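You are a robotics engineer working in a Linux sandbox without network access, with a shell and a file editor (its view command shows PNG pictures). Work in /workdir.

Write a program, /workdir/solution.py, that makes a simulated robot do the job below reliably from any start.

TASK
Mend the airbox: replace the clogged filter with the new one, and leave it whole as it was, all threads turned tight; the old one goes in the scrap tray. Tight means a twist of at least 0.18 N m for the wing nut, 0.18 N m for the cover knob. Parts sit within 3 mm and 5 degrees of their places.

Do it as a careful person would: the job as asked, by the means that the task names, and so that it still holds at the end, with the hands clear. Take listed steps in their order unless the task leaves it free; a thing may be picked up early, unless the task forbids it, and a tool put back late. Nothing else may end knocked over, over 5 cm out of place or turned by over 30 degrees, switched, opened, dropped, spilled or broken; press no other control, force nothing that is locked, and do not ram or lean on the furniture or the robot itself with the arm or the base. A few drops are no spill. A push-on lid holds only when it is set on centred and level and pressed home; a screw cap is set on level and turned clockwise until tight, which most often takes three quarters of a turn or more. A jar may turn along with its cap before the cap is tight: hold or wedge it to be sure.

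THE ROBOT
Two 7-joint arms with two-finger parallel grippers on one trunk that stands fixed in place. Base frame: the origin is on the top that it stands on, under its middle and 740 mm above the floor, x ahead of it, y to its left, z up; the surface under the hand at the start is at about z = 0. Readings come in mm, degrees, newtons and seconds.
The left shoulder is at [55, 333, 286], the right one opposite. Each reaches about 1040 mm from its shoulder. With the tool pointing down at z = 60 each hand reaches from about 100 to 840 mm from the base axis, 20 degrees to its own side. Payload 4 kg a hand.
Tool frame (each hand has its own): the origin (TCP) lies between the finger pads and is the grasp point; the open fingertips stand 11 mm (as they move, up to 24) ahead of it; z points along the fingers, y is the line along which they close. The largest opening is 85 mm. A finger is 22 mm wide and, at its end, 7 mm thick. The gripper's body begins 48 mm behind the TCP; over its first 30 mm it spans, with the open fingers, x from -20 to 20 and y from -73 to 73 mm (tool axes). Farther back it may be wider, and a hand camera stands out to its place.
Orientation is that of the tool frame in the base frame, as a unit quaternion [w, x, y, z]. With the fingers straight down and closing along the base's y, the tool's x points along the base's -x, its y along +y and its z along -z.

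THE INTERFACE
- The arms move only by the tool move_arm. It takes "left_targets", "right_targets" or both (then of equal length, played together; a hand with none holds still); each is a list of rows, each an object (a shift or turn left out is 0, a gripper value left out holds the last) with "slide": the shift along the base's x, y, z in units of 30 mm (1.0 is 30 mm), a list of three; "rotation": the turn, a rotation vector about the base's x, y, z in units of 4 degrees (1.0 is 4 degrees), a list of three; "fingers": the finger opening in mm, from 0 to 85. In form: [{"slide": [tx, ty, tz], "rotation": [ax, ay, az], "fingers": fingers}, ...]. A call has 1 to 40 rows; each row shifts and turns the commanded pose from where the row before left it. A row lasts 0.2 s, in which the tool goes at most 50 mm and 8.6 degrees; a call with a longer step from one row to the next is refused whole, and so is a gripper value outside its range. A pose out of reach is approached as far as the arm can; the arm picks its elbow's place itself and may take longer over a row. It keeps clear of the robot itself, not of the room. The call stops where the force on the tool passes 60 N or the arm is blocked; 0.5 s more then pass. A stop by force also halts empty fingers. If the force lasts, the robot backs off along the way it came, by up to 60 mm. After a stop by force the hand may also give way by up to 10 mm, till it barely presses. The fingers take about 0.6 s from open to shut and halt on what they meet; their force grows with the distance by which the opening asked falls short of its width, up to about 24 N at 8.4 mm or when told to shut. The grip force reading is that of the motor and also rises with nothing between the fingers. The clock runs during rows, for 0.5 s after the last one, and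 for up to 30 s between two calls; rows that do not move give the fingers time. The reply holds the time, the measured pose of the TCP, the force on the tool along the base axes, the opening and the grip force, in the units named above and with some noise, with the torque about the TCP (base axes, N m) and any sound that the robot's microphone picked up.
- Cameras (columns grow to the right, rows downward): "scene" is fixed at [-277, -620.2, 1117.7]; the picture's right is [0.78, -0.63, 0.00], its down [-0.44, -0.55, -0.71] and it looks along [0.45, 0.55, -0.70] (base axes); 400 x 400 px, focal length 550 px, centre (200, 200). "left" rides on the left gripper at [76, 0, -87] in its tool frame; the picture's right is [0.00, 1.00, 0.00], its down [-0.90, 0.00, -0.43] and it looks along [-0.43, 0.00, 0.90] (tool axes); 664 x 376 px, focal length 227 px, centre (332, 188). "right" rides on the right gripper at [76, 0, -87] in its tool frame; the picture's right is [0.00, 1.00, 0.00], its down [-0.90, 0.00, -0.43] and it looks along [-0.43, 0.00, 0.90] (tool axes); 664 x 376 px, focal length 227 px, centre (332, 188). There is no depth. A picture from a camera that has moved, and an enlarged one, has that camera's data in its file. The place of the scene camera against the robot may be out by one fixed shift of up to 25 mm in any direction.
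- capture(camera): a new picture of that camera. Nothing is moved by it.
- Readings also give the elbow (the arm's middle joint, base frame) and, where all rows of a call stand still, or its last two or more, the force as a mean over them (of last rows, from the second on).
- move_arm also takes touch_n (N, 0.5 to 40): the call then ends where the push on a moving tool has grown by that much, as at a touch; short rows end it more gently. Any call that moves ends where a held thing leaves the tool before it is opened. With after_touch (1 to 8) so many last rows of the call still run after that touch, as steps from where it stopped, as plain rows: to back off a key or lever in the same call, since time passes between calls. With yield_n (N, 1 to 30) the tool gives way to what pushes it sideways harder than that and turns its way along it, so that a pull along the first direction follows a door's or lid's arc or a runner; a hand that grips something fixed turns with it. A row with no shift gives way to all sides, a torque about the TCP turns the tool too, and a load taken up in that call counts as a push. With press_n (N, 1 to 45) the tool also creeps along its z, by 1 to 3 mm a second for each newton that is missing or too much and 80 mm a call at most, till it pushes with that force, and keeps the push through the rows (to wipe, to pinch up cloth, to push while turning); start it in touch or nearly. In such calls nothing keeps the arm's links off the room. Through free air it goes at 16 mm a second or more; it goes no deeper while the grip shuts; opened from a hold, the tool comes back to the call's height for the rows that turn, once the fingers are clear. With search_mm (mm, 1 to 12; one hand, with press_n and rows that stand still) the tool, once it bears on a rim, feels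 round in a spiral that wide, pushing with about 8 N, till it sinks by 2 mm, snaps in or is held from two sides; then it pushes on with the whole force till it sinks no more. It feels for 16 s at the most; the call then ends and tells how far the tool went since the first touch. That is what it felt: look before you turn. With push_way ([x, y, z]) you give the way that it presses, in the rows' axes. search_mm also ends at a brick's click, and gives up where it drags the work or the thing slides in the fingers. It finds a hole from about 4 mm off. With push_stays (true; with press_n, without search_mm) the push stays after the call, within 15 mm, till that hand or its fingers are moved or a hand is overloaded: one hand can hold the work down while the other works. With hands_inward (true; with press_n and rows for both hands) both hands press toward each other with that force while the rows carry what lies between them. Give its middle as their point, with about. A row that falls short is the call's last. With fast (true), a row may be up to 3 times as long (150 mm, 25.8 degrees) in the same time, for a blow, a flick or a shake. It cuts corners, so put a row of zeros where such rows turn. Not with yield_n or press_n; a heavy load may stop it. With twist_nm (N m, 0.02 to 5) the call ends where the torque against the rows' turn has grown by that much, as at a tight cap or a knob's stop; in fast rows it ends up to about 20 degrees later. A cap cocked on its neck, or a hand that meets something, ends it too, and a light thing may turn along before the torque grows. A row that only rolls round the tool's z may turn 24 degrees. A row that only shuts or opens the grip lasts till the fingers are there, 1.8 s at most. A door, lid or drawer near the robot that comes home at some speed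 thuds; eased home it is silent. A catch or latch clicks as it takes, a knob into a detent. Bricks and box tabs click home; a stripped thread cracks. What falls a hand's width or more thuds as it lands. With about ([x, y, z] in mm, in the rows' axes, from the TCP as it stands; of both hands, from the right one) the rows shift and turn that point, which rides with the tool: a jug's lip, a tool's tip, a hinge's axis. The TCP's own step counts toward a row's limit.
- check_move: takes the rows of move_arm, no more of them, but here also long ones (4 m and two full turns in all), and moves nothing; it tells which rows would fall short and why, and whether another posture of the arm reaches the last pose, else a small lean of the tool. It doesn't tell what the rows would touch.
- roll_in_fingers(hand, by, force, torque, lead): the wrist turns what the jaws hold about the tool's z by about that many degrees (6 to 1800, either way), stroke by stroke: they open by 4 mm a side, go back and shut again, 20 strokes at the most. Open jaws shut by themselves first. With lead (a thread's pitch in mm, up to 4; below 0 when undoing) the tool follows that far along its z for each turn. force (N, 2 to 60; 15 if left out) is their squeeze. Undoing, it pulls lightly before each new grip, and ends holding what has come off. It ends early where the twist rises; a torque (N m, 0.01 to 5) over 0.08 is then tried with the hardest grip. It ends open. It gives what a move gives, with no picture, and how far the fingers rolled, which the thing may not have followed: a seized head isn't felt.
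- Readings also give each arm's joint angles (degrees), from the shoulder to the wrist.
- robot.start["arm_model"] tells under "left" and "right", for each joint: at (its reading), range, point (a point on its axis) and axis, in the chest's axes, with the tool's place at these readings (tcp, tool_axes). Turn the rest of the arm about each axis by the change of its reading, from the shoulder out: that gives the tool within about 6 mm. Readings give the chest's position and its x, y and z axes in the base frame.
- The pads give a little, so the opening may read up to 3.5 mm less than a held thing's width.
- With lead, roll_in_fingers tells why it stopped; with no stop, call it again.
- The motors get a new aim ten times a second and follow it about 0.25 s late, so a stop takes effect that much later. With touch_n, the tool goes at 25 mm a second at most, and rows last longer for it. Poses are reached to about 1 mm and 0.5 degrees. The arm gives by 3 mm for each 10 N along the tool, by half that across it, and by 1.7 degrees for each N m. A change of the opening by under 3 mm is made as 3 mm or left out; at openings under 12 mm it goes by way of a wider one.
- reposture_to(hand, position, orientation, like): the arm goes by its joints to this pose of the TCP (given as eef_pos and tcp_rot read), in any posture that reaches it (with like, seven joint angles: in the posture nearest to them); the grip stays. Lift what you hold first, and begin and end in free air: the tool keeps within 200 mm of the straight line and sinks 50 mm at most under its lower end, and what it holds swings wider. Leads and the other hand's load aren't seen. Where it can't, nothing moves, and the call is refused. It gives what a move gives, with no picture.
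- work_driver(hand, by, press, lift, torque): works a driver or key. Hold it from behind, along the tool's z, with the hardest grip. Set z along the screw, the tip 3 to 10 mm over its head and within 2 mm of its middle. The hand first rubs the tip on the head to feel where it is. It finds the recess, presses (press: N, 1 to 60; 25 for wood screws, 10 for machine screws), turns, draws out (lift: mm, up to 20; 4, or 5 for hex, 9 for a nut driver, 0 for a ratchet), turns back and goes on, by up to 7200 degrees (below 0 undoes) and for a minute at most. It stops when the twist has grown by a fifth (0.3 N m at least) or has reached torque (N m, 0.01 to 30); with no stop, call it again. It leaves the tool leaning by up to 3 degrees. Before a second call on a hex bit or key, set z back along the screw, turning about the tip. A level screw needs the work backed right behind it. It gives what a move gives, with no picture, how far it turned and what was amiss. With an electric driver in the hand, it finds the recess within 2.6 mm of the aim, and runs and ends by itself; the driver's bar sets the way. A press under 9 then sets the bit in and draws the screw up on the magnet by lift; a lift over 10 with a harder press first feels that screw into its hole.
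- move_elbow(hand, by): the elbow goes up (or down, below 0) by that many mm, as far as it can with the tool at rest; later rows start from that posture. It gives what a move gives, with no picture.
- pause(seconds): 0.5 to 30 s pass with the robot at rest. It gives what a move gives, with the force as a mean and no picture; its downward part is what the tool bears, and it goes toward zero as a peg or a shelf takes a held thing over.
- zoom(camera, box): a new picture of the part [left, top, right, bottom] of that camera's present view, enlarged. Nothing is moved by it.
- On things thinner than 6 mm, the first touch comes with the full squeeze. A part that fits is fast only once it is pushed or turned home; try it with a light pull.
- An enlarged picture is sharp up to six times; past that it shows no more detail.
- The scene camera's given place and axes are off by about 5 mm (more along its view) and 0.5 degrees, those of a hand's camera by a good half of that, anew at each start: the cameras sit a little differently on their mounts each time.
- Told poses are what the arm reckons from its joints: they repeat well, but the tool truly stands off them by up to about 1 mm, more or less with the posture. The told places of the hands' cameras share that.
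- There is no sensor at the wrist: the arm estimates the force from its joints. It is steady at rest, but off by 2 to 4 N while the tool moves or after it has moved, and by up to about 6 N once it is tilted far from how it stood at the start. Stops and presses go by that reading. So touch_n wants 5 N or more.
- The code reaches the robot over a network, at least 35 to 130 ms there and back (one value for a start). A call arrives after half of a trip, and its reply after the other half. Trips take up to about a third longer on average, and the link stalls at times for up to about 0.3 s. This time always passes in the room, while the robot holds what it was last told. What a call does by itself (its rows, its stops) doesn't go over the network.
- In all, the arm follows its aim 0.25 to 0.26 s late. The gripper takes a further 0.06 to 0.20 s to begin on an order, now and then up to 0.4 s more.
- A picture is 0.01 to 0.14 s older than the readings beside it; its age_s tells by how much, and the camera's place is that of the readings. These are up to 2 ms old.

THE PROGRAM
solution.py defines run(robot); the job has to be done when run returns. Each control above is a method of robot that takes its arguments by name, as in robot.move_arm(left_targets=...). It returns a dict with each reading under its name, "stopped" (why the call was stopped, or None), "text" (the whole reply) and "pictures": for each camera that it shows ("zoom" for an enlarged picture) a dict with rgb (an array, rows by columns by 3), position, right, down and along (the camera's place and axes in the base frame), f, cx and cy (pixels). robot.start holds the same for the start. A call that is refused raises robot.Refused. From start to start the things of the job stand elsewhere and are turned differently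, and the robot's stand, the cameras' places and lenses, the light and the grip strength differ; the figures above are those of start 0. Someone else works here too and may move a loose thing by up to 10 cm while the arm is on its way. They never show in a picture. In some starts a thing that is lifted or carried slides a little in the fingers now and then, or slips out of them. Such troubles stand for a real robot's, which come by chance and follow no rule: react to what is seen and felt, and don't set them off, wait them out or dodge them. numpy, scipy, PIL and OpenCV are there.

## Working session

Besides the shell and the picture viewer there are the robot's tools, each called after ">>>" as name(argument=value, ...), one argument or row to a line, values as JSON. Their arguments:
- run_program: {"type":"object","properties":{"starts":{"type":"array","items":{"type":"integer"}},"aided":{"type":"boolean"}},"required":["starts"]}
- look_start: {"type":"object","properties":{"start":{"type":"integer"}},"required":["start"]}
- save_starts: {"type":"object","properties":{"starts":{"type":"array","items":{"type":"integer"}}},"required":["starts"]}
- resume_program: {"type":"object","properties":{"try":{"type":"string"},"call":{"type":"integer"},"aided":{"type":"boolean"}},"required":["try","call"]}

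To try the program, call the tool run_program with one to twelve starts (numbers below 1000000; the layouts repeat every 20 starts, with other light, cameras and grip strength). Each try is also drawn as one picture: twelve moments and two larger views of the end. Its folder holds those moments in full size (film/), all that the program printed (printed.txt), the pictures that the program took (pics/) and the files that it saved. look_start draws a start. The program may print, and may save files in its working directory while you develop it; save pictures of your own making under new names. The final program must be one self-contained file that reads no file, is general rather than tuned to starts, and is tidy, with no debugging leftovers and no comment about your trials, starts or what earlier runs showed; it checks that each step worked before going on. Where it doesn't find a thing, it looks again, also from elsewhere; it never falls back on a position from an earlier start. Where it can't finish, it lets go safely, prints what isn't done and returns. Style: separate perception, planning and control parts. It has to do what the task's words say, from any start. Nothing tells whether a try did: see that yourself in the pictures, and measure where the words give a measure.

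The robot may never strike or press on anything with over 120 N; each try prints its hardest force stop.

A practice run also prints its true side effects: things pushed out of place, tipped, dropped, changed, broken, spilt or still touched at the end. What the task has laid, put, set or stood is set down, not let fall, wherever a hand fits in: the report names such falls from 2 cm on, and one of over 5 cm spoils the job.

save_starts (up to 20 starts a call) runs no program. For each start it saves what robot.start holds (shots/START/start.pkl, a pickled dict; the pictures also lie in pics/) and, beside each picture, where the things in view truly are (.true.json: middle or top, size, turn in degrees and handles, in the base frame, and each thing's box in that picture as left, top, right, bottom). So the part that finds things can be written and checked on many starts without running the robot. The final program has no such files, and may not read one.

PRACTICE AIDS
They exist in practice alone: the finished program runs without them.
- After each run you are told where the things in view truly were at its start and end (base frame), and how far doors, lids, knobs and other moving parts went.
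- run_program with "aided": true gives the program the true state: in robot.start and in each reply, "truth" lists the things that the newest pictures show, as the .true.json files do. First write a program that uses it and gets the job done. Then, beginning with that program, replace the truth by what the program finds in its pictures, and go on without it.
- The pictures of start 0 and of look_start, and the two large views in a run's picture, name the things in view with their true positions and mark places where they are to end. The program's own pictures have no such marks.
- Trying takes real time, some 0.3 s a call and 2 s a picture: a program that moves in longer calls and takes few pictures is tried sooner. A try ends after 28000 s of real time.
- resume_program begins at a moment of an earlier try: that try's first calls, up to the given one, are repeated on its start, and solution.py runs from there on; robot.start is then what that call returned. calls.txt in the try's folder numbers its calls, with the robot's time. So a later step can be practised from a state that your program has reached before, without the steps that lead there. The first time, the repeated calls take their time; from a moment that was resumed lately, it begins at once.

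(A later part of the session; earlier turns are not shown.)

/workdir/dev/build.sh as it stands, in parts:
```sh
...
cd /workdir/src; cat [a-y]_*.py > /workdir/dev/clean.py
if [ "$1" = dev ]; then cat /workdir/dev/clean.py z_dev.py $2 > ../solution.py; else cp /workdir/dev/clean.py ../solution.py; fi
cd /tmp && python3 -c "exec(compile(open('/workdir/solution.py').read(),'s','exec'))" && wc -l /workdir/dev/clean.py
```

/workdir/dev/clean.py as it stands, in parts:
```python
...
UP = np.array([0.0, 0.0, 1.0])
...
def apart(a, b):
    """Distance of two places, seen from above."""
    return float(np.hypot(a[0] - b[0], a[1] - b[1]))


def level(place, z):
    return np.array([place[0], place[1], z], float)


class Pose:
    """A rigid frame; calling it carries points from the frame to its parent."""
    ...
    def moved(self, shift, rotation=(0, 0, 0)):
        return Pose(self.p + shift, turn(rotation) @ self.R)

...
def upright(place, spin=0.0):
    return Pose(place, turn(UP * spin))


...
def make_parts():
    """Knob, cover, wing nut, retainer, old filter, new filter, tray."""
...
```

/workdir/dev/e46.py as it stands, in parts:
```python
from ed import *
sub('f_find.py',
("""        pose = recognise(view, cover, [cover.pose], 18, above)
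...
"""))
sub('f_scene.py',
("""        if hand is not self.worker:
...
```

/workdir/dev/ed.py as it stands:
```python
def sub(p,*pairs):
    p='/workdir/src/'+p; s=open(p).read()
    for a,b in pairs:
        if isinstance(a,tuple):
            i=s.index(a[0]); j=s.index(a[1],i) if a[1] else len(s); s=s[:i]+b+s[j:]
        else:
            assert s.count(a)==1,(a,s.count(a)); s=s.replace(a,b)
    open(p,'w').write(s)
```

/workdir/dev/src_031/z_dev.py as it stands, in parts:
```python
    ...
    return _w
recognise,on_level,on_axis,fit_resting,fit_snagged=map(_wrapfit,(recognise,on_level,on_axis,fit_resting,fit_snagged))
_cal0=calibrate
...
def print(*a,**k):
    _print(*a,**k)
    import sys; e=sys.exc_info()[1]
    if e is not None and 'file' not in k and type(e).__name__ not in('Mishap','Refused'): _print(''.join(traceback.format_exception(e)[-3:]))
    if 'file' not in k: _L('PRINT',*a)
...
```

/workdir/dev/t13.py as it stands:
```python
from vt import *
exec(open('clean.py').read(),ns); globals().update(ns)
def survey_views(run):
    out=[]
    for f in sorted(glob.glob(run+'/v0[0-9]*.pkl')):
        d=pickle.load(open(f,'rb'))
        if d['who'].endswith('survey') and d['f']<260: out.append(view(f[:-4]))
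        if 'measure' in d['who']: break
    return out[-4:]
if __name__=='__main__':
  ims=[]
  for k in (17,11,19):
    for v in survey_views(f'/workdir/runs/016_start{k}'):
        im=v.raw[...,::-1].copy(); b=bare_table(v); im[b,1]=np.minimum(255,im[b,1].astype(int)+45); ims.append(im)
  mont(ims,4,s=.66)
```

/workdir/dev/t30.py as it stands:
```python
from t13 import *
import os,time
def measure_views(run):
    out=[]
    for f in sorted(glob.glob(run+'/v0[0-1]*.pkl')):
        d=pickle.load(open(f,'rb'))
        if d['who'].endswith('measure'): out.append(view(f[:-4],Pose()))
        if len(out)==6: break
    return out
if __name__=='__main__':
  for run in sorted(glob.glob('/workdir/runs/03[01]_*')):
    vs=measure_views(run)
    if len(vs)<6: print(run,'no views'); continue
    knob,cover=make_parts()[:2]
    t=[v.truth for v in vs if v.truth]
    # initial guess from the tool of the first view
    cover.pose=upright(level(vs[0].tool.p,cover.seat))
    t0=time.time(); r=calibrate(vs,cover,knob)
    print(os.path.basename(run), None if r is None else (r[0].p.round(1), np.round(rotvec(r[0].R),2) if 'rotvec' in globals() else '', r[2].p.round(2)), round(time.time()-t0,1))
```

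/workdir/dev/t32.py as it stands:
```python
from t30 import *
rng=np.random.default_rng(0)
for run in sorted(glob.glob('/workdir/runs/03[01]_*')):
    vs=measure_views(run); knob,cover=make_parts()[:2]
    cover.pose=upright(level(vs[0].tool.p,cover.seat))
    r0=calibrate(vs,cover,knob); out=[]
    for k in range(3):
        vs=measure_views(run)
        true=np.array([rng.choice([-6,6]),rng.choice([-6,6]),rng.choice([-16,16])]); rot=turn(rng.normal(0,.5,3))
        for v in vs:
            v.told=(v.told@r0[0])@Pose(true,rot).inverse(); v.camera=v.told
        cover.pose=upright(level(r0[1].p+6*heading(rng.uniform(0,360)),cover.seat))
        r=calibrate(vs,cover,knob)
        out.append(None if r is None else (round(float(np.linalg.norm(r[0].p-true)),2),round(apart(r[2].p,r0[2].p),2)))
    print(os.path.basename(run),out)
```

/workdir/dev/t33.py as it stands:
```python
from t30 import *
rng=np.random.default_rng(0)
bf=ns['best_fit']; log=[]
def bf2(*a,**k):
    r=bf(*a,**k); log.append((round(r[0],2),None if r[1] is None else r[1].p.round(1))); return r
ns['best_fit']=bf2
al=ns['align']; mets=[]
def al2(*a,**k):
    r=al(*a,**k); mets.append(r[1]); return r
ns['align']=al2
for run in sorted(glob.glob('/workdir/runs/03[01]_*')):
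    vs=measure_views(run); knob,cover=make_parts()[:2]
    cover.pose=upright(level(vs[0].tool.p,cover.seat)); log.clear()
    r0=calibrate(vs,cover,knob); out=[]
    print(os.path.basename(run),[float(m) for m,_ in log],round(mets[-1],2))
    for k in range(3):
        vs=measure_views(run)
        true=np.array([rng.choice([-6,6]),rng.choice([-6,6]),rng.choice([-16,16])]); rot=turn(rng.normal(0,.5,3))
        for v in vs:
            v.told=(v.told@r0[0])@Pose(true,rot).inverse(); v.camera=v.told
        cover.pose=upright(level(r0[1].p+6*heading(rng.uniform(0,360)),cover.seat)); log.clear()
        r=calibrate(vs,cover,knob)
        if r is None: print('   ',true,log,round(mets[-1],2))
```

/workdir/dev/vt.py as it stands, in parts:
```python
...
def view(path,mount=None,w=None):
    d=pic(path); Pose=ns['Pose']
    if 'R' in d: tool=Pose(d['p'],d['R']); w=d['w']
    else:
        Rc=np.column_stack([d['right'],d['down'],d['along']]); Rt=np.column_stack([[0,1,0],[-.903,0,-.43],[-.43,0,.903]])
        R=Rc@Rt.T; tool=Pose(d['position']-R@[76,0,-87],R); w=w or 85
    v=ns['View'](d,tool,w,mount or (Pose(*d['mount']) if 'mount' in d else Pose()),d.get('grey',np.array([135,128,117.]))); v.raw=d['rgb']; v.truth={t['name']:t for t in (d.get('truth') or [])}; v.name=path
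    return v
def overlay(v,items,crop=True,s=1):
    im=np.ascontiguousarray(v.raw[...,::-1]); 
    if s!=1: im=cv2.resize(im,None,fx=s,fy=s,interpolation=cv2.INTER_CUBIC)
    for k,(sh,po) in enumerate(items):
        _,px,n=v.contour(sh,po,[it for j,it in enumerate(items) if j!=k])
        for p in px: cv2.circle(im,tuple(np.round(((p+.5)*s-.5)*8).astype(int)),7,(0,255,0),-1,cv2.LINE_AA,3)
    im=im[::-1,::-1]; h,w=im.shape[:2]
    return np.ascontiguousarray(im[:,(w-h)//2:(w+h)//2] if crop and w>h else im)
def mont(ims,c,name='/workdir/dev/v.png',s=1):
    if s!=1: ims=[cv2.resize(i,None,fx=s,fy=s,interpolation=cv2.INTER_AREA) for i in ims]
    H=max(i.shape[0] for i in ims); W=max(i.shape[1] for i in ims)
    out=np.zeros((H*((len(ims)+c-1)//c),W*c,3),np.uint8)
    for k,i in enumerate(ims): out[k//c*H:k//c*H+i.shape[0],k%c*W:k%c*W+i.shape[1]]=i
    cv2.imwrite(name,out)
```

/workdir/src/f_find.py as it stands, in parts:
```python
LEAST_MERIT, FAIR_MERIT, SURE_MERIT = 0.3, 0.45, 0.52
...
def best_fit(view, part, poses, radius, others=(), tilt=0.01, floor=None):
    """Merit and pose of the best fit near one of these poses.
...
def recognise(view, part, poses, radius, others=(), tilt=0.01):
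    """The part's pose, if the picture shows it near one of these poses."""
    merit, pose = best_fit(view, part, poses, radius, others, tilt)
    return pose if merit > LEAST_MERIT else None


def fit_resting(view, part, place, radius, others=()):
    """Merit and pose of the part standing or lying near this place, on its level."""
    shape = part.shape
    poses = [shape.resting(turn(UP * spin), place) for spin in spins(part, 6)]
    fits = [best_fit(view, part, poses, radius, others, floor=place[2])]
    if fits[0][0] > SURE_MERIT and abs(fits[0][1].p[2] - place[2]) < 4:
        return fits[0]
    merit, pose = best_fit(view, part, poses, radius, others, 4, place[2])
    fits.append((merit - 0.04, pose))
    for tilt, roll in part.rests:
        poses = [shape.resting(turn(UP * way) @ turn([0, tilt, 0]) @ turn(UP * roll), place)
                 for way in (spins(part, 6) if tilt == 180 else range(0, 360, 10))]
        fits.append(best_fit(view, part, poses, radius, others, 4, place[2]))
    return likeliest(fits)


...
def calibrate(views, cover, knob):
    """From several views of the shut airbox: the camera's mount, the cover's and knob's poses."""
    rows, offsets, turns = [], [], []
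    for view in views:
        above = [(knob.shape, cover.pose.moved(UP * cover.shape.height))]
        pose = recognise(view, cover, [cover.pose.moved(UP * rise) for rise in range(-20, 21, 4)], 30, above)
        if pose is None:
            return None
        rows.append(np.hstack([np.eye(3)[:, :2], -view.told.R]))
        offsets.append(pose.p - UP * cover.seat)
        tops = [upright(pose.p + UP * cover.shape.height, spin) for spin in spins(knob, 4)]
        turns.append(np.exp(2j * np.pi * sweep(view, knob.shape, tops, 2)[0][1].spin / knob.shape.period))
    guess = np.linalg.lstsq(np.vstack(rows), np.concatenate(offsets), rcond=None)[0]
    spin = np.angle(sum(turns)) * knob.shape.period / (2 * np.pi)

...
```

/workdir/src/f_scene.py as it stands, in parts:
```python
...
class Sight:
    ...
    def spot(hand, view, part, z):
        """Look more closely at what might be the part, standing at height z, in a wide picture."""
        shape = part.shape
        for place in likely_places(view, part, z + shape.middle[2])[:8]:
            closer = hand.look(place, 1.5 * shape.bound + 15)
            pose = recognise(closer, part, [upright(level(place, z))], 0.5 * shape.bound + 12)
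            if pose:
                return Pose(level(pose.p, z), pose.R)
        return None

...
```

```bash
cd /workdir/dev; cat > e48.py <<'EOF'
from ed import *
sub('f_find.py',
("""        pose = recognise(view, cover, [cover.pose.moved(UP * rise) for rise in range(-20, 21, 4)], 30, above)
""","""        levels = [cover.pose.moved(UP * rise) for rise in range(-20, 21, 4)]
        _, pose = best_fit(view, cover, levels, 30, above, tilt=0.5)
"""))
EOF
python3 e48.py && ./build.sh dev && python3 t33.py; python3 - <<'EOF'
import os; os.chdir('/workdir/dev')
import sys; sys.path.insert(0,'.')
from t30 import *
ims=[]
for r in ('030_start70','031_start76','030_start64'):
    vs=measure_views('/workdir/runs/'+r); print(r,[round(float(v.grain),2) for v in vs]); ims+=[vs[3].raw[::-1,::-1,::-1].copy()]
mont(ims,3,s=.7)
EOF
```

```text
2096 /workdir/dev/clean.py
030_start60 [0.58, 0.6, 0.52, 0.58, 0.62, 0.58] 0.58
030_start61 [0.63, 0.7, 0.6, 0.68, 0.66, 0.63] 0.63
030_start62 [0.63, 0.69, 0.63, 0.59, 0.63, 0.6] 0.62
030_start63 [0.69, 0.76, 0.63, 0.69, 0.75, 0.68] 0.67
030_start64 [0.68, 0.72, 0.66, 0.65, 0.69, 0.65] 0.65
030_start65 [0.6, 0.66, 0.59, 0.6, 0.62, 0.59] 0.58
030_start67 [0.69, 0.71, 0.7, 0.68, 0.74, 0.7] 0.68
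030_start68 [0.7, 0.74, 0.67, 0.66, 0.72, 0.64] 0.65
030_start69 [0.68, 0.7, 0.63, 0.66, 0.7, 0.65] 0.65
030_start70 [0.54, 0.6, 0.52, 0.51, 0.53, 0.51] 0.52
030_start77 [0.68, 0.68, 0.7, 0.72, 0.73, 0.7] 0.69
030_start79 [0.67, 0.67, 0.61, 0.58, 0.68, 0.6] 0.61
031_start71 [0.61, 0.7, 0.62, 0.63, 0.64, 0.63] 0.61
031_start72 [0.69, 0.76, 0.67, 0.61, 0.68, 0.67] 0.66
031_start73 [0.58, 0.59, 0.53, 0.58, 0.63, 0.57] 0.55
031_start74 [0.67, 0.76, 0.62, 0.64, 0.64, 0.61] 0.63
031_start75 [0.6, 0.65, 0.56, 0.54, 0.61, 0.55] 0.55
031_start76 [0.57, 0.65, 0.53, 0.52, 0.51, 0.47] 0.53
031_start77 [0.71, 0.69, 0.71, 0.74, 0.75, 0.69] 0.69
031_start78 [0.66, 0.71, 0.61, 0.64, 0.63, 0.61] 0.61
031_start86 [0.64, 0.6, 0.68, 0.68, 0.7, 0.67] 0.65
031_start97 [0.64, 0.59, 0.64, 0.67, 0.66, 0.64] 0.63
030_start70 [0.51, 0.54, 0.52, 0.57, 0.55, 0.54]
031_start76 [0.63, 0.65, 0.63, 0.69, 0.7, 0.7]
030_start64 [0.31, 0.33, 0.32, 0.37, 0.32, 0.32]
```

```bash
cd /workdir/runs; for p in cover "new filter"; do echo $p; grep -h "survey>spot $p met" 02[6-9]_*/log.txt 03*/log.txt | python3 -c "
import sys,re
ok=[];no=[]
for l in sys.stdin:
    m=max(eval(re.search(r'met (\[[^]]*\])',l).group(1)) or [0]); (no if 'NONE' in l else ok).append(m)
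print('ok',sorted(ok)); print('no',sorted(no)[-15:],len(no))"; done
```

```text
cover
ok [0.3, 0.31, 0.34, 0.35, 0.35, 0.35, 0.35, 0.36, 0.36, 0.36, 0.37, 0.37, 0.38, 0.38, 0.39, 0.39, 0.39, 0.4, 0.4, 0.4, 0.41, 0.41, 0.41, 0.41, 0.41, 0.42, 0.42, 0.42, 0.42, 0.43, 0.43, 0.43, 0.43, 0.43, 0.43, 0.44, 0.44, 0.44, 0.45, 0.45, 0.45, 0.45, 0.45, 0.46, 0.47, 0.47, 0.47, 0.47, 0.47, 0.48, 0.49, 0.49, 0.49, 0.49, 0.49, 0.49, 0.5, 0.5, 0.5, 0.51, 0.52, 0.56]
no [0.3] 1
new filter
ok [0.41, 0.42, 0.42, 0.43, 0.45, 0.47, 0.47, 0.47, 0.48, 0.48, 0.49, 0.5, 0.5, 0.5, 0.51, 0.52, 0.52, 0.52, 0.53, 0.53, 0.53, 0.54, 0.54, 0.55, 0.55, 0.55, 0.55, 0.56, 0.56, 0.56, 0.58, 0.58, 0.58, 0.58, 0.58, 0.59, 0.59, 0.59, 0.6, 0.61, 0.61, 0.62, 0.62, 0.64, 0.66, 0.66, 0.66, 0.66, 0.66, 0.67, 0.68, 0.68, 0.69, 0.72, 0.74, 0.75]
no [] 0
```

```bash
cd /workdir/dev; cat > t34.py <<'EOF'
from t13 import *
import os,re
parts={p.name:p for p in make_parts()}
res={}
for run in sorted(glob.glob('/workdir/runs/02[6-9]_*')+glob.glob('/workdir/runs/03*')):
    if not os.path.exists(run+'/log.txt'): continue
    for l in open(run+'/log.txt'):
        m=re.match(r'\s+(v\d+) recognise survey>spot (cover|new filter) met (\[[^]]*\]) \[([^]]*)\]',l)
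        if not m: continue
        v=view(run+'/'+m.group(1),Pose()); part=parts[m.group(2)]; p=np.array(m.group(4).split(),float); z=36 if part.name=='cover' else 0
        pose=upright(level(p+[5,-6,0],z)); rad=0.5*part.shape.bound+12
        a=best_fit(v,part,[pose],rad)
        b=best_fit(v,part,[pose.moved(UP*r) for r in range(-20,21,4)],rad,tilt=.5)
        c=best_fit(v,part,[pose.moved(UP*r) for r in range(-20,21,4)],rad,tilt=1.5)
        res.setdefault(part.name,[]).append((a[0],b[0],c[0],apart(a[1].p,b[1].p),b[1].p[2]-z))
        if 'ims' not in res: res['ims']=[]
        if b[0]<.42 and len(res['ims'])<6: res['ims'].append(overlay(v,[(part.shape,b[1])]))
ims=res.pop('ims')
for k,r in res.items():
    r=np.array(r); print(k,len(r)); print(np.percentile(r,[0,5,25,50,100],axis=0).round(2))
if ims: mont(ims,3,s=.7)
EOF
python3 t34.py
```

```text
cover 56
[[  0.3    0.32   0.32   0.02 -11.34]
 [  0.35   0.36   0.35   0.08  -7.16]
 [  0.39   0.41   0.41   0.22  -3.7 ]
 [  0.43   0.44   0.44   0.46   0.49]
 [  0.56   0.57   0.58  10.3    8.69]]
new filter 56
[[ 0.41  0.42  0.43  0.03 -7.68]
 [ 0.43  0.47  0.48  0.06 -5.73]
 [ 0.51  0.56  0.56  0.11 -2.54]
 [ 0.56  0.6   0.6   0.19  0.68]
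 [ 0.75  0.76  0.76  4.94  7.71]]
```

View /workdir/dev/v.png

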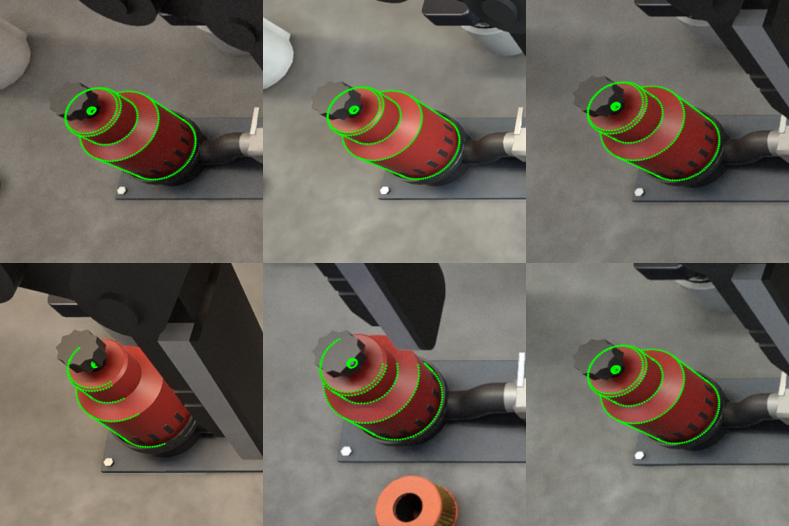

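```bash
cd /workdir/dev; cat > e49.py <<'EOF'
from ed import *
sub('f_find.py',
("""        levels = [cover.pose.moved(UP * rise) for rise in range(-20, 21, 4)]
        _, pose = best_fit(view, cover, levels, 30, above, tilt=0.5)
""","""        _, pose = fit_roughly(view, cover, cover.pose, 30, above)
"""),
("""def fit_resting(view""","""def fit_roughly(view, part, pose, radius, others=()):
    \"\"\"Merit and pose of the part near this pose, for a camera that may sit well off its told place.\"\"\"
    return best_fit(view, part, [pose.moved(UP * rise) for rise in range(-20, 21, 4)], radius, others, 0.5)


def fit_resting(view"""))
sub('f_scene.py',
("""            pose = recognise(closer, part, [upright(level(place, z))], 0.5 * shape.bound + 12)
            if pose:
                return Pose(level(pose.p, z), pose.R)
""","""            merit, pose = fit_roughly(closer, part, upright(level(place, z)), 0.5 * shape.bound + 12)
            if merit > LEAST_MERIT:
                return upright(level(pose.p, z))
"""))
sub('z_dev.py',("recognise,on_level,on_axis,fit_resting,fit_snagged=map(_wrapfit,(recognise,on_level,on_axis,fit_resting,fit_snagged))",
"recognise,on_level,on_axis,fit_resting,fit_snagged,fit_roughly=map(_wrapfit,(recognise,on_level,on_axis,fit_resting,fit_snagged,fit_roughly))"))
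EOF
python3 e49.py && ./build.sh dev zz_chaos.txt && python3 unused.py | grep -v free; python3 t32.py | grep -c None; df -h /workdir | tail -1
```

```text
2100 /workdir/dev/clean.py
unused []
undefined []
0
/dev/vda        252G   14G   69G  17% /
```

```bash
cd /workdir; tail -5 solution.py | cut -c1-100; grep -c "fit_roughly" solution.py; python3 -c "exec(compile(open('/workdir/solution.py').read(),'s','exec')); print('ok')"; rm -f log.txt
```

```text
            k=int(_C['plan']); _C['plan']=None; _C['n']+=1; rows=[dict(x) for x in rows[:k+2]]; rows
            _send1(self,rows); return _send1(self,[{'fingers':0.},{},{}]) or 'chaos'
        _C['plan']-=len(rows)
    return _send1(self,rows,**o)
Hand.send=_send
4
ok
```

>>> run_program(
  starts=[71,77,76,86,97,62,65,60,61,79],
  aided=true,
)

```text
start 71: the program ran to its end; ended at 1332 s after 803 calls; force stops 0; side effects: none; picture: runs/032_start71/film.png
truly, at the start (base frame, mm): new filter middle [234.0, 430.0, 25.0], turned 173.0 degrees; airbox cover middle [250.0, 150.0, 80.0], turned -90.0 degrees; cover knob middle [250.0, 150.0, 136.0], turned -90.0 degrees; scrap tray top [370.0, -230.0, 4.0], turned -90.0 degrees; ball bearing middle [290.0, -90.0, 7.0], turned -85.0 degrees; leaflet middle [511.0, 365.0, 133.0], turned -93.0 degrees; scrap tray middle [370.0, -230.0, 15.0], turned -90.0 degrees
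truly, at the end (base frame, mm): new filter middle [249.0, 150.0, 61.0], turned -148.0 degrees; filter retainer middle [249.0, 150.0, 92.0], turned -90.0 degrees; airbox cover middle [250.0, 150.0, 80.0], turned -91.0 degrees; cover knob middle [250.0, 150.0, 136.0], turned -95.0 degrees; clogged filter middle [370.0, -228.0, 29.0], turned -164.0 degrees; scrap tray top [370.0, -230.0, 4.0], turned -90.0 degrees; scrap tray middle [370.0, -230.0, 15.0], turned -90.0 degrees; leaflet middle [511.0, 365.0, 133.0], turned -93.0 degrees
take off the cover knob: chaos
put on the wing nut: it slipped out of the fingers
The wing nut holds 1.01 N m.
put on the cover: it slipped out of the fingers
put on the cover knob: chaos
The cover knob holds 0.73 N m.
The airbox is mended.

start 77: the program ran to its end; ended at 1211 s after 752 calls; force stops 0; side effects: none; picture: runs/032_start77/film.png
truly, at the start (base frame, mm): new filter middle [491.0, 378.0, 25.0], turned -119.0 degrees; airbox cover middle [283.0, 212.0, 80.0], turned -135.0 degrees; cover knob middle [283.0, 212.0, 136.0], turned -135.0 degrees; leaflet middle [496.0, 39.0, 133.0], turned -151.0 degrees; scrap tray middle [99.0, -141.0, 15.0], turned -135.0 degrees
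truly, at the end (base frame, mm): new filter middle [283.0, 212.0, 61.0], turned 70.0 degrees; airbox cover middle [283.0, 213.0, 80.0], turned -135.0 degrees; wing nut middle [283.0, 212.0, 107.0], turned -51.0 degrees; cover knob middle [283.0, 212.0, 136.0], turned -161.0 degrees; clogged filter middle [100.0, -141.0, 29.0], turned -72.0 degrees; scrap tray top [99.0, -141.0, 4.0], turned -135.0 degrees; oil bottle middle [240.0, -424.0, 102.0], turned -125.0 degrees
put the clogged filter in the scrap tray: it slipped out of the fingers
put on the new filter: the right arm did not get where it was sent
The wing nut holds 0.90 N m.
The cover knob holds 0.54 N m.
The airbox is mended.

start 76: the program ran to its end; ended at 1285 s after 759 calls; force stops 0; side effects: wa filter old was dropped, not set down; picture: runs/032_start76/film.png
truly, at the start (base frame, mm): new filter middle [217.0, 344.0, 25.0], turned -107.0 degrees; airbox cover middle [150.0, 0.0, 80.0], turned -90.0 degrees; cover knob middle [150.0, 0.0, 136.0], turned -90.0 degrees; scrap tray top [270.0, -380.0, 4.0], turned -90.0 degrees; leaflet middle [491.0, 55.0, 133.0], turned -73.0 degrees; ball bearing middle [190.0, -240.0, 7.0], turned -85.0 degrees
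truly, at the end (base frame, mm): new filter middle [150.0, 0.0, 61.0], turned -94.0 degrees; airbox cover middle [150.0, 0.0, 80.0], turned -90.0 degrees; cover knob middle [150.0, 0.0, 136.0], turned 45.0 degrees; clogged filter middle [272.0, -380.0, 29.0], turned 75.0 degrees; scrap tray top [270.0, -380.0, 4.0], turned -90.0 degrees; oil bottle middle [570.0, -480.0, 102.0], turned -80.0 degrees; scrap tray middle [270.0, -380.0, 15.0], turned -90.0 degrees
take off the cover knob: it slipped out of the fingers
put the clogged filter in the scrap tray: it slipped out of the fingers
put on the new filter: it slipped out of the fingers
The wing nut holds 0.79 N m.
put on the cover knob: chaos
The cover knob holds 0.85 N m.
The airbox is mended.

start 86: the program ran to its end; ended at 1105 s after 692 calls; force stops 0; side effects: none; picture: runs/032_start86/film.png
truly, at the start (base frame, mm): new filter middle [362.0, 444.0, 25.0], turned 11.0 degrees; airbox cover middle [283.0, 212.0, 80.0], turned -135.0 degrees; cover knob middle [283.0, 212.0, 136.0], turned -135.0 degrees; scrap tray top [99.0, -141.0, 4.0], turned -135.0 degrees; leaflet middle [592.0, 156.0, 133.0], turned -147.0 degrees; ball bearing middle [141.0, 14.0, 7.0], turned -130.0 degrees
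truly, at the end (base frame, mm): new filter middle [283.0, 212.0, 61.0], turned 139.0 degrees; filter retainer middle [283.0, 213.0, 92.0], turned -143.0 degrees; airbox cover middle [283.0, 212.0, 80.0], turned -135.0 degrees; cover knob middle [283.0, 212.0, 136.0], turned -153.0 degrees; clogged filter middle [101.0, -140.0, 29.0], turned 90.0 degrees; scrap tray top [99.0, -141.0, 4.0], turned -135.0 degrees; oil bottle middle [240.0, -424.0, 102.0], turned -125.0 degrees
take off the cover knob: it slipped out of the fingers
take off the retainer: it slipped out of the fingers
put the clogged filter in the scrap tray: chaos
put on the new filter: it slipped out of the fingers
The wing nut holds 0.66 N m.
The cover knob holds 0.75 N m.
The airbox is mended.

start 97: the program ran to its end; ended at 1537 s after 963 calls; force stops 0; side effects: wa filter old was dropped, not set down; picture: runs/032_start97/film.png
truly, at the start (base frame, mm): new filter middle [491.0, 378.0, 25.0], turned -119.0 degrees; airbox cover middle [283.0, 212.0, 80.0], turned -135.0 degrees; cover knob middle [283.0, 212.0, 136.0], turned -135.0 degrees; scrap tray top [99.0, -141.0, 4.0], turned -135.0 degrees; leaflet middle [496.0, 39.0, 133.0], turned -151.0 degrees; ball bearing middle [141.0, 14.0, 7.0], turned -130.0 degrees
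truly, at the end (base frame, mm): new filter middle [485.0, 372.0, 25.0], turned -117.0 degrees; filter retainer middle [220.0, 30.0, 6.0], turned -135.0 degrees; airbox cover middle [109.0, -159.0, 46.0], turned -33.0 degrees; wing nut middle [440.0, 191.0, 10.0], turned -72.0 degrees; cover knob middle [179.0, 90.0, 12.0], turned -15.0 degrees; clogged filter middle [111.0, -87.0, 48.0], turned 121.0 degrees; oil bottle middle [240.0, -424.0, 102.0], turned -125.0 degrees
take off the cover: it slipped out of the fingers
put the clogged filter in the scrap tray: the hand met something on its way down
put the clogged filter in the scrap tray: the hand met something on its way down
put the clogged filter in the scrap tray: it slipped out of the fingers
put the clogged filter in the scrap tray: it is nowhere to be seen
put the clogged filter in the scrap tray: it is nowhere to be seen
put the clogged filter in the scrap tray: it is nowhere to be seen
put the clogged filter in the scrap tray: it is nowhere to be seen
put the clogged filter in the scrap tray: it slipped out of the fingers
put the clogged filter in the scrap tray: it is nowhere to be seen
put the clogged filter in the scrap tray: it is nowhere to be seen
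Not done: put the clogged filter in the scrap tray; put on the new filter; put on the retainer; put on the wing nut; put on the cover; put on the cover knob; see that the clogged filter is still in the tray

start 62: the program ran to its end; ended at 1145 s after 674 calls; force stops 0; side effects: wa filter old was dropped, not set down; picture: runs/032_start62/film.png
truly, at the start (base frame, mm): new filter middle [306.0, -39.0, 25.0], turned -51.0 degrees; airbox cover middle [200.0, -50.0, 80.0], turned -90.0 degrees; cover knob middle [200.0, -50.0, 136.0], turned -90.0 degrees; scrap tray top [320.0, -430.0, 4.0], turned -90.0 degrees; leaflet middle [545.0, 149.0, 133.0], turned -79.0 degrees; ball bearing middle [240.0, -290.0, 7.0], turned -85.0 degrees; scrap tray middle [320.0, -430.0, 15.0], turned -90.0 degrees
truly, at the end (base frame, mm): new filter middle [200.0, -49.0, 61.0], turned 118.0 degrees; airbox cover middle [200.0, -49.0, 80.0], turned -90.0 degrees; cover knob middle [200.0, -50.0, 136.0], turned -122.0 degrees; clogged filter middle [322.0, -429.0, 29.0], turned -102.0 degrees; scrap tray top [320.0, -430.0, 4.0], turned -90.0 degrees; scrap tray middle [320.0, -430.0, 15.0], turned -90.0 degrees; ball bearing middle [240.0, -290.0, 7.0], turned -85.0 degrees
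take off the wing nut: it slipped out of the fingers
put the clogged filter in the scrap tray: it slipped out of the fingers
The wing nut holds 0.66 N m.
The cover knob holds 0.42 N m.
The airbox is mended.

start 65: the program ran to its end; ended at 1342 s after 768 calls; force stops 0; side effects: none; picture: runs/032_start65/film.png
truly, at the start (base frame, mm): new filter middle [243.0, 462.0, 25.0], turned 7.0 degrees; airbox cover middle [250.0, 150.0, 80.0], turned -90.0 degrees; cover knob middle [250.0, 150.0, 136.0], turned -90.0 degrees; scrap tray top [370.0, -230.0, 4.0], turned -90.0 degrees; leaflet middle [516.0, 349.0, 133.0], turned -100.0 degrees; ball bearing middle [290.0, -90.0, 7.0], turned -85.0 degrees
truly, at the end (base frame, mm): airbox cover middle [250.0, 149.0, 80.0], turned -87.0 degrees; wing nut middle [250.0, 150.0, 106.0], turned 138.0 degrees; cover knob middle [250.0, 150.0, 136.0], turned -74.0 degrees; clogged filter middle [370.0, -226.0, 29.0], turned -165.0 degrees; scrap tray top [370.0, -230.0, 4.0], turned -90.0 degrees; scrap tray middle [370.0, -230.0, 15.0], turned -90.0 degrees
take off the wing nut: it slipped out of the fingers
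put on the new filter: it slipped out of the fingers
put on the wing nut: chaos
clearing the left hand: it met no surface to stand on
The wing nut holds 0.81 N m.
put on the cover: it slipped out of the fingers
The cover knob holds 0.41 N m.
The airbox is mended.

start 60: the program ran to its end; ended at 1249 s after 768 calls; force stops 0; side effects: none; picture: runs/032_start60/film.png
truly, at the start (base frame, mm): new filter middle [425.0, 236.0, 25.0], turned -55.0 degrees; airbox cover middle [250.0, 150.0, 80.0], turned -90.0 degrees; cover knob middle [250.0, 150.0, 136.0], turned -90.0 degrees; scrap tray top [370.0, -230.0, 4.0], turned -90.0 degrees; ball bearing middle [290.0, -90.0, 7.0], turned -85.0 degrees; scrap tray middle [370.0, -230.0, 15.0], turned -90.0 degrees
truly, at the end (base frame, mm): new filter middle [250.0, 150.0, 61.0], turned -1.0 degrees; airbox cover middle [250.0, 150.0, 80.0], turned -90.0 degrees; cover knob middle [250.0, 150.0, 136.0], turned -124.0 degrees; clogged filter middle [370.0, -227.0, 29.0], turned -168.0 degrees; scrap tray top [370.0, -230.0, 4.0], turned -90.0 degrees; scrap tray middle [370.0, -230.0, 15.0], turned -90.0 degrees
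take off the cover: chaos
take off the wing nut: it slipped out of the fingers
take off the wing nut: it slipped out of the fingers
put on the wing nut: it slipped out of the fingers
put on the wing nut: chaos
The wing nut holds 0.69 N m.
The cover knob holds 0.61 N m.
The airbox is mended.

start 61: the program ran to its end; ended at 2217 s after 1000 calls; force stops 0; side effects: none; picture: runs/032_start61/film.png
truly, at the start (base frame, mm): new filter middle [165.0, 319.0, 25.0], turned -180.0 degrees; airbox cover middle [150.0, 50.0, 80.0], turned -90.0 degrees; cover knob middle [150.0, 50.0, 136.0], turned -90.0 degrees; scrap tray top [270.0, -330.0, 4.0], turned -90.0 degrees; leaflet middle [476.0, 17.0, 133.0], turned -107.0 degrees; ball bearing middle [190.0, -190.0, 7.0], turned -85.0 degrees
truly, at the end (base frame, mm): new filter middle [150.0, 50.0, 61.0], turned -148.0 degrees; filter retainer middle [150.0, 51.0, 92.0], turned -90.0 degrees; airbox cover middle [150.0, 50.0, 80.0], turned -90.0 degrees; wing nut middle [150.0, 50.0, 107.0], turned -32.0 degrees; cover knob middle [150.0, 50.0, 136.0], turned -71.0 degrees; clogged filter middle [271.0, -328.0, 29.0], turned 120.0 degrees; scrap tray top [270.0, -330.0, 4.0], turned -90.0 degrees; oil bottle middle [570.0, -430.0, 102.0], turned -80.0 degrees; scrap tray middle [270.0, -330.0, 15.0], turned -90.0 degrees
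take off the cover: it slipped out of the fingers
put on the wing nut: it is nowhere to be seen
put on the wing nut: it is nowhere to be seen
put on the wing nut: it is nowhere to be seen
put on the wing nut: it is nowhere to be seen
put on the wing nut: the fingers did not close on it squarely
put on the wing nut: the fingers did not close on it squarely
The wing nut holds 0.63 N m.
The cover knob holds 0.66 N m.
The airbox is mended.

start 79: the program ran to its end; ended at 1709 s after 1046 calls; force stops 0; side effects: none; picture: runs/032_start79/film.png
truly, at the start (base frame, mm): new filter middle [328.0, 445.0, 25.0], turned 108.0 degrees; airbox cover middle [200.0, 100.0, 80.0], turned -90.0 degrees; cover knob middle [200.0, 100.0, 136.0], turned -90.0 degrees; scrap tray top [320.0, -280.0, 4.0], turned -90.0 degrees; leaflet middle [459.0, 162.0, 133.0], turned -74.0 degrees; ball bearing middle [240.0, -140.0, 7.0], turned -85.0 degrees; scrap tray middle [320.0, -280.0, 15.0], turned -90.0 degrees
truly, at the end (base frame, mm): new filter middle [201.0, 100.0, 61.0], turned -151.0 degrees; airbox cover middle [201.0, 100.0, 80.0], turned -90.0 degrees; wing nut middle [200.0, 100.0, 107.0], turned -39.0 degrees; cover knob middle [200.0, 100.0, 136.0], turned -46.0 degrees; clogged filter middle [323.0, -280.0, 29.0], turned 75.0 degrees; scrap tray top [320.0, -280.0, 4.0], turned -90.0 degrees; scrap tray middle [320.0, -280.0, 15.0], turned -90.0 degrees; oil bottle middle [620.0, -380.0, 102.0], turned -80.0 degrees
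take off the cover knob: it slipped out of the fingers
put on the new filter: it slipped out of the fingers
put on the new filter: it slipped out of the fingers
put on the new filter: something lies where it was to stand
clearing the left hand: something lies where it was to stand
put on the new filter: it slipped out of the fingers
put on the wing nut: the fingers did not close on it squarely
The wing nut holds 0.74 N m.
The cover knob holds 0.53 N m.
The airbox is mended.
```

```bash
cd /workdir/runs; for s in 76 62 77; do echo == $s; grep -n "scrap>\|CHAOS\|PRINT" 032_start$s/log.txt | grep -A14 -B2 "CHAOS clog" | sed -e 's/ F \[.*E \[[^]]*\]//' | cut -c1-170; grep "scrap.*release\|scrap.*close" 032_start$s/log.txt | sed -e 's/ F \[.*E \[[^]]*\]//' | cut -c1-170; done
```

```text
== 76
348:#314 t559 r scrap>put_in_tray>travel>cross 10 [ 213.1 -200.4  195.5] yaw -124 w 58.0 
349:#315 t562 r scrap>put_in_tray>travel>cross 9 [ 273.8 -383.6  195.5] yaw 165 w 58.0 
350:CHAOS clogged filter
351:#316 t563 r scrap>put_in_tray>travel>move 2 [ 273.4 -383.3  160.5] yaw 165 w 70.8 heard: thud
352:#317 t565 r scrap>put_in_tray>travel>move 3 [ 273.5 -383.1  160.6] yaw 165 w 0.0 
353:PRINT put the clogged filter in the scrap tray: it slipped out of the fingers
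358:#322 t572 r scrap>locate>sightings>travel>cross 7 [ 271.7 -382.5  230. ] yaw -159 w 85.1 
359:#323 t574 r scrap>locate>sightings>travel>cross 7 [ 269.6 -382.1  260.4] yaw -123 w 85.1 
360:   v061 fit_resting scrap>locate>sightings>scan clogged filter met 0.57 [ 268.76 -383.32   28.05] tilt 0.0 spin -150 col 0.93 T [269.0, -383.0, 29.0] [4.0, 54.0] 120.
361:#326 t577 r scrap>locate>inspect>travel>cross 10 [ 273.8 -381.7  153.1] yaw -165 w 82.3 
362:   v062 NOTICE scrap>locate>inspect>note_strays 0 
363:#328 t578 r scrap>locate>inspect>travel>cross 2 [ 290.6 -377.4   91. ] yaw -165 w 82.3 
364:   v063 fit_resting scrap>locate>inspect>resting clogged filter met 0.43 [ 269.33 -382.99   28.71] tilt 1.6 spin -150 col 0.45 T [269.0, -383.0, 29.0] [4.0, 54.0] 120
365:   v063 on_level scrap>locate>inspect>resting clogged filter met [0.41] [ 269.58 -382.92    4.81] tilt 1.6 spin -150 col 0.46 T [269.0, -383.0, 29.0] [4.0, 54.0] 120.
366:#330 t581 r scrap>pick_up>take>grasp>move 3 [ 275.6 -380.1   90.9] yaw -150 w 82.3 
367:#331 t584 r scrap>pick_up>take>grasp>feel_down>rise 10 [ 275.2 -380.8   55.3] yaw -150 w 82.3 
368:#332 t585 r scrap>pick_up>take>grasp>_close>close>fingers 3 [ 275.9 -380.1   55. ] yaw -150 w 58.0 
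#310 t550 r scrap>pick_up>take>grasp>_close>close>fingers 3 [146.5   2.9  86.5] yaw -45 w 58.0 
#332 t585 r scrap>pick_up>take>grasp>_close>close>fingers 3 [ 275.9 -380.1   55. ] yaw -150 w 58.0 
#342 t596 r scrap>put_in_tray>set_down>release>fingers 3 [ 279.1 -382.5   55.2] yaw 165 w 82.1 
== 62
349:#313 t542 r scrap>put_in_tray>travel>cross 9 [ 237.9 -176.8  194.1] yaw -100 w 58.0 
350:#314 t544 r scrap>put_in_tray>travel>cross 9 [ 281.  -305.   193.7] yaw -170 w 58.0 
351:CHAOS clogged filter
352:#315 t546 r scrap>put_in_tray>travel>cross 6 [ 310.  -391.1  194.4] yaw 143 w 70.0 heard: thud
353:#316 t548 r scrap>put_in_tray>travel>cross 3 [ 310.1 -391.1  194.3] yaw 143 w 0.0 
354:PRINT put the clogged filter in the scrap tray: it slipped out of the fingers
359:#321 t554 r scrap>locate>sightings>travel>cross 8 [ 307.7 -389.   230.6] yaw -170 w 85.2 
360:#322 t556 r scrap>locate>sightings>travel>cross 8 [ 304.9 -387.5  261.2] yaw -124 w 85.2 
361:   v061 fit_resting scrap>locate>sightings>scan clogged filter met 0.49 [ 296.46 -467.75   28.64] tilt 1.1 spin 173 col 0.62 1.2s
362:#325 t561 r scrap>locate>inspect>travel>cross 10 [ 300.6 -430.7  204.9] yaw 171 w 81.9 
363:#326 t563 r scrap>locate>inspect>travel>cross 9 [ 296.  -469.6  153.9] yaw 113 w 81.9 
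364:   v062 NOTICE scrap>locate>inspect>note_strays 0 
365:#328 t564 r scrap>locate>inspect>travel>cross 2 [ 299.7 -479.1   95.1] yaw 113 w 81.9 
366:#329 t565 r scrap>locate>inspect>travel>cross>move 1 [ 300.  -479.2   94.4] yaw 114 w 81.9 
367:   v063 fit_resting scrap>locate>inspect>resting clogged filter met 0.42 [ 297.13 -465.65   27.49] tilt 1.5 spin 173 col 0.41 1.1s
368:   v063 on_level scrap>locate>inspect>resting clogged filter met [0.31] [ 297.21 -464.95    0.78] tilt 1.5 spin 173 col 0.41 0.0s
369:#331 t569 r scrap>pick_up>take>grasp>travel>cross 10 [ 298.4 -462.5   93.5] yaw -172 w 81.9 
#309 t534 r scrap>pick_up>take>grasp>_close>close>fingers 3 [194.7 -47.7  85.7] yaw -30 w 58.0 
#334 t574 r scrap>pick_up>take>grasp>_close>close>fingers 3 [ 298.2 -462.4   51.8] yaw -172 w 58.0 
#345 t586 r scrap>put_in_tray>set_down>release>fingers 3 [ 323.  -428.8   51.9] yaw 165 w 81.9 
== 77
334:#300 t495 r scrap>pick_up>take>lift_off>rise 8 [285.6 209.3 194.6] yaw -45 w 58.1 
335:#301 t496 r scrap>put_in_tray>travel>rise 1 [285.5 209.1 194. ] yaw -45 w 58.1 
336:CHAOS clogged filter
337:#302 t498 r scrap>put_in_tray>travel>cross 6 [227.8  96.4 194.6] yaw -26 w 69.9 
338:#303 t499 r scrap>put_in_tray>travel>cross 3 [228.1  96.8 194.1] yaw -26 w 0.0 
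339:PRINT put the clogged filter in the scrap tray: it slipped out of the fingers
344:#308 t507 r scrap>locate>sightings>travel>cross 4 [224.2  99.  260.7] yaw -40 w 85.1 
345:   v060 fit_resting scrap>locate>sightings>scan clogged filter met 0.57 [223.67 108.12  25.85] tilt 2.6 spin 19 col 0.95 T [223.0, 108.0, 26.0] [0.0, 53.0] -144.0 3 1
346:#311 t510 r scrap>locate>inspect>travel>cross 4 [226.4 104.4 149.9] yaw -56 w 82.5 
347:   v061 NOTICE scrap>locate>inspect>note_strays 0 
348:#313 t511 r scrap>locate>inspect>travel>cross 2 [235.5  90.   86.9] yaw -56 w 82.5 
349:   v062 fit_resting scrap>locate>inspect>resting clogged filter met 0.6 [222.99 108.7   25.73] tilt 0.0 spin 19 col 0.92 T [223.0, 108.0, 26.0] [0.0, 53.0] -144.0 3 0
350:   v062 on_level scrap>locate>inspect>resting clogged filter met [0.5] [223.1  108.64   0.01] tilt 0.0 spin 19 col 0.91 T [223.0, 108.0, 26.0] [0.0, 53.0] -144.0 3 0.
351:#315 t512 r scrap>pick_up>take>grasp>move 1 [225.6 105.1  87.4] yaw -56 w 82.5 
352:#316 t515 r scrap>pick_up>take>grasp>feel_down>rise 10 [225.5 105.1  49.5] yaw -56 w 82.5 
353:#317 t516 r scrap>pick_up>take>grasp>_close>close>fingers 3 [225.6 105.1  49.5] yaw -56 w 58.1 
354:#318 t518 r scrap>pick_up>take>rise 3 [225.5 104.6  61.4] yaw -56 w 58.1 
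#298 t491 r scrap>pick_up>take>grasp>_close>close>fingers 3 [285.6 209.   85.7] yaw -45 w 58.1 
#317 t516 r scrap>pick_up>take>grasp>_close>close>fingers 3 [225.6 105.1  49.5] yaw -56 w 58.1 
#331 t533 r scrap>put_in_tray>set_down>release>fingers 3 [ 105.  -139.9   52. ] yaw 15 w 82.1 
```

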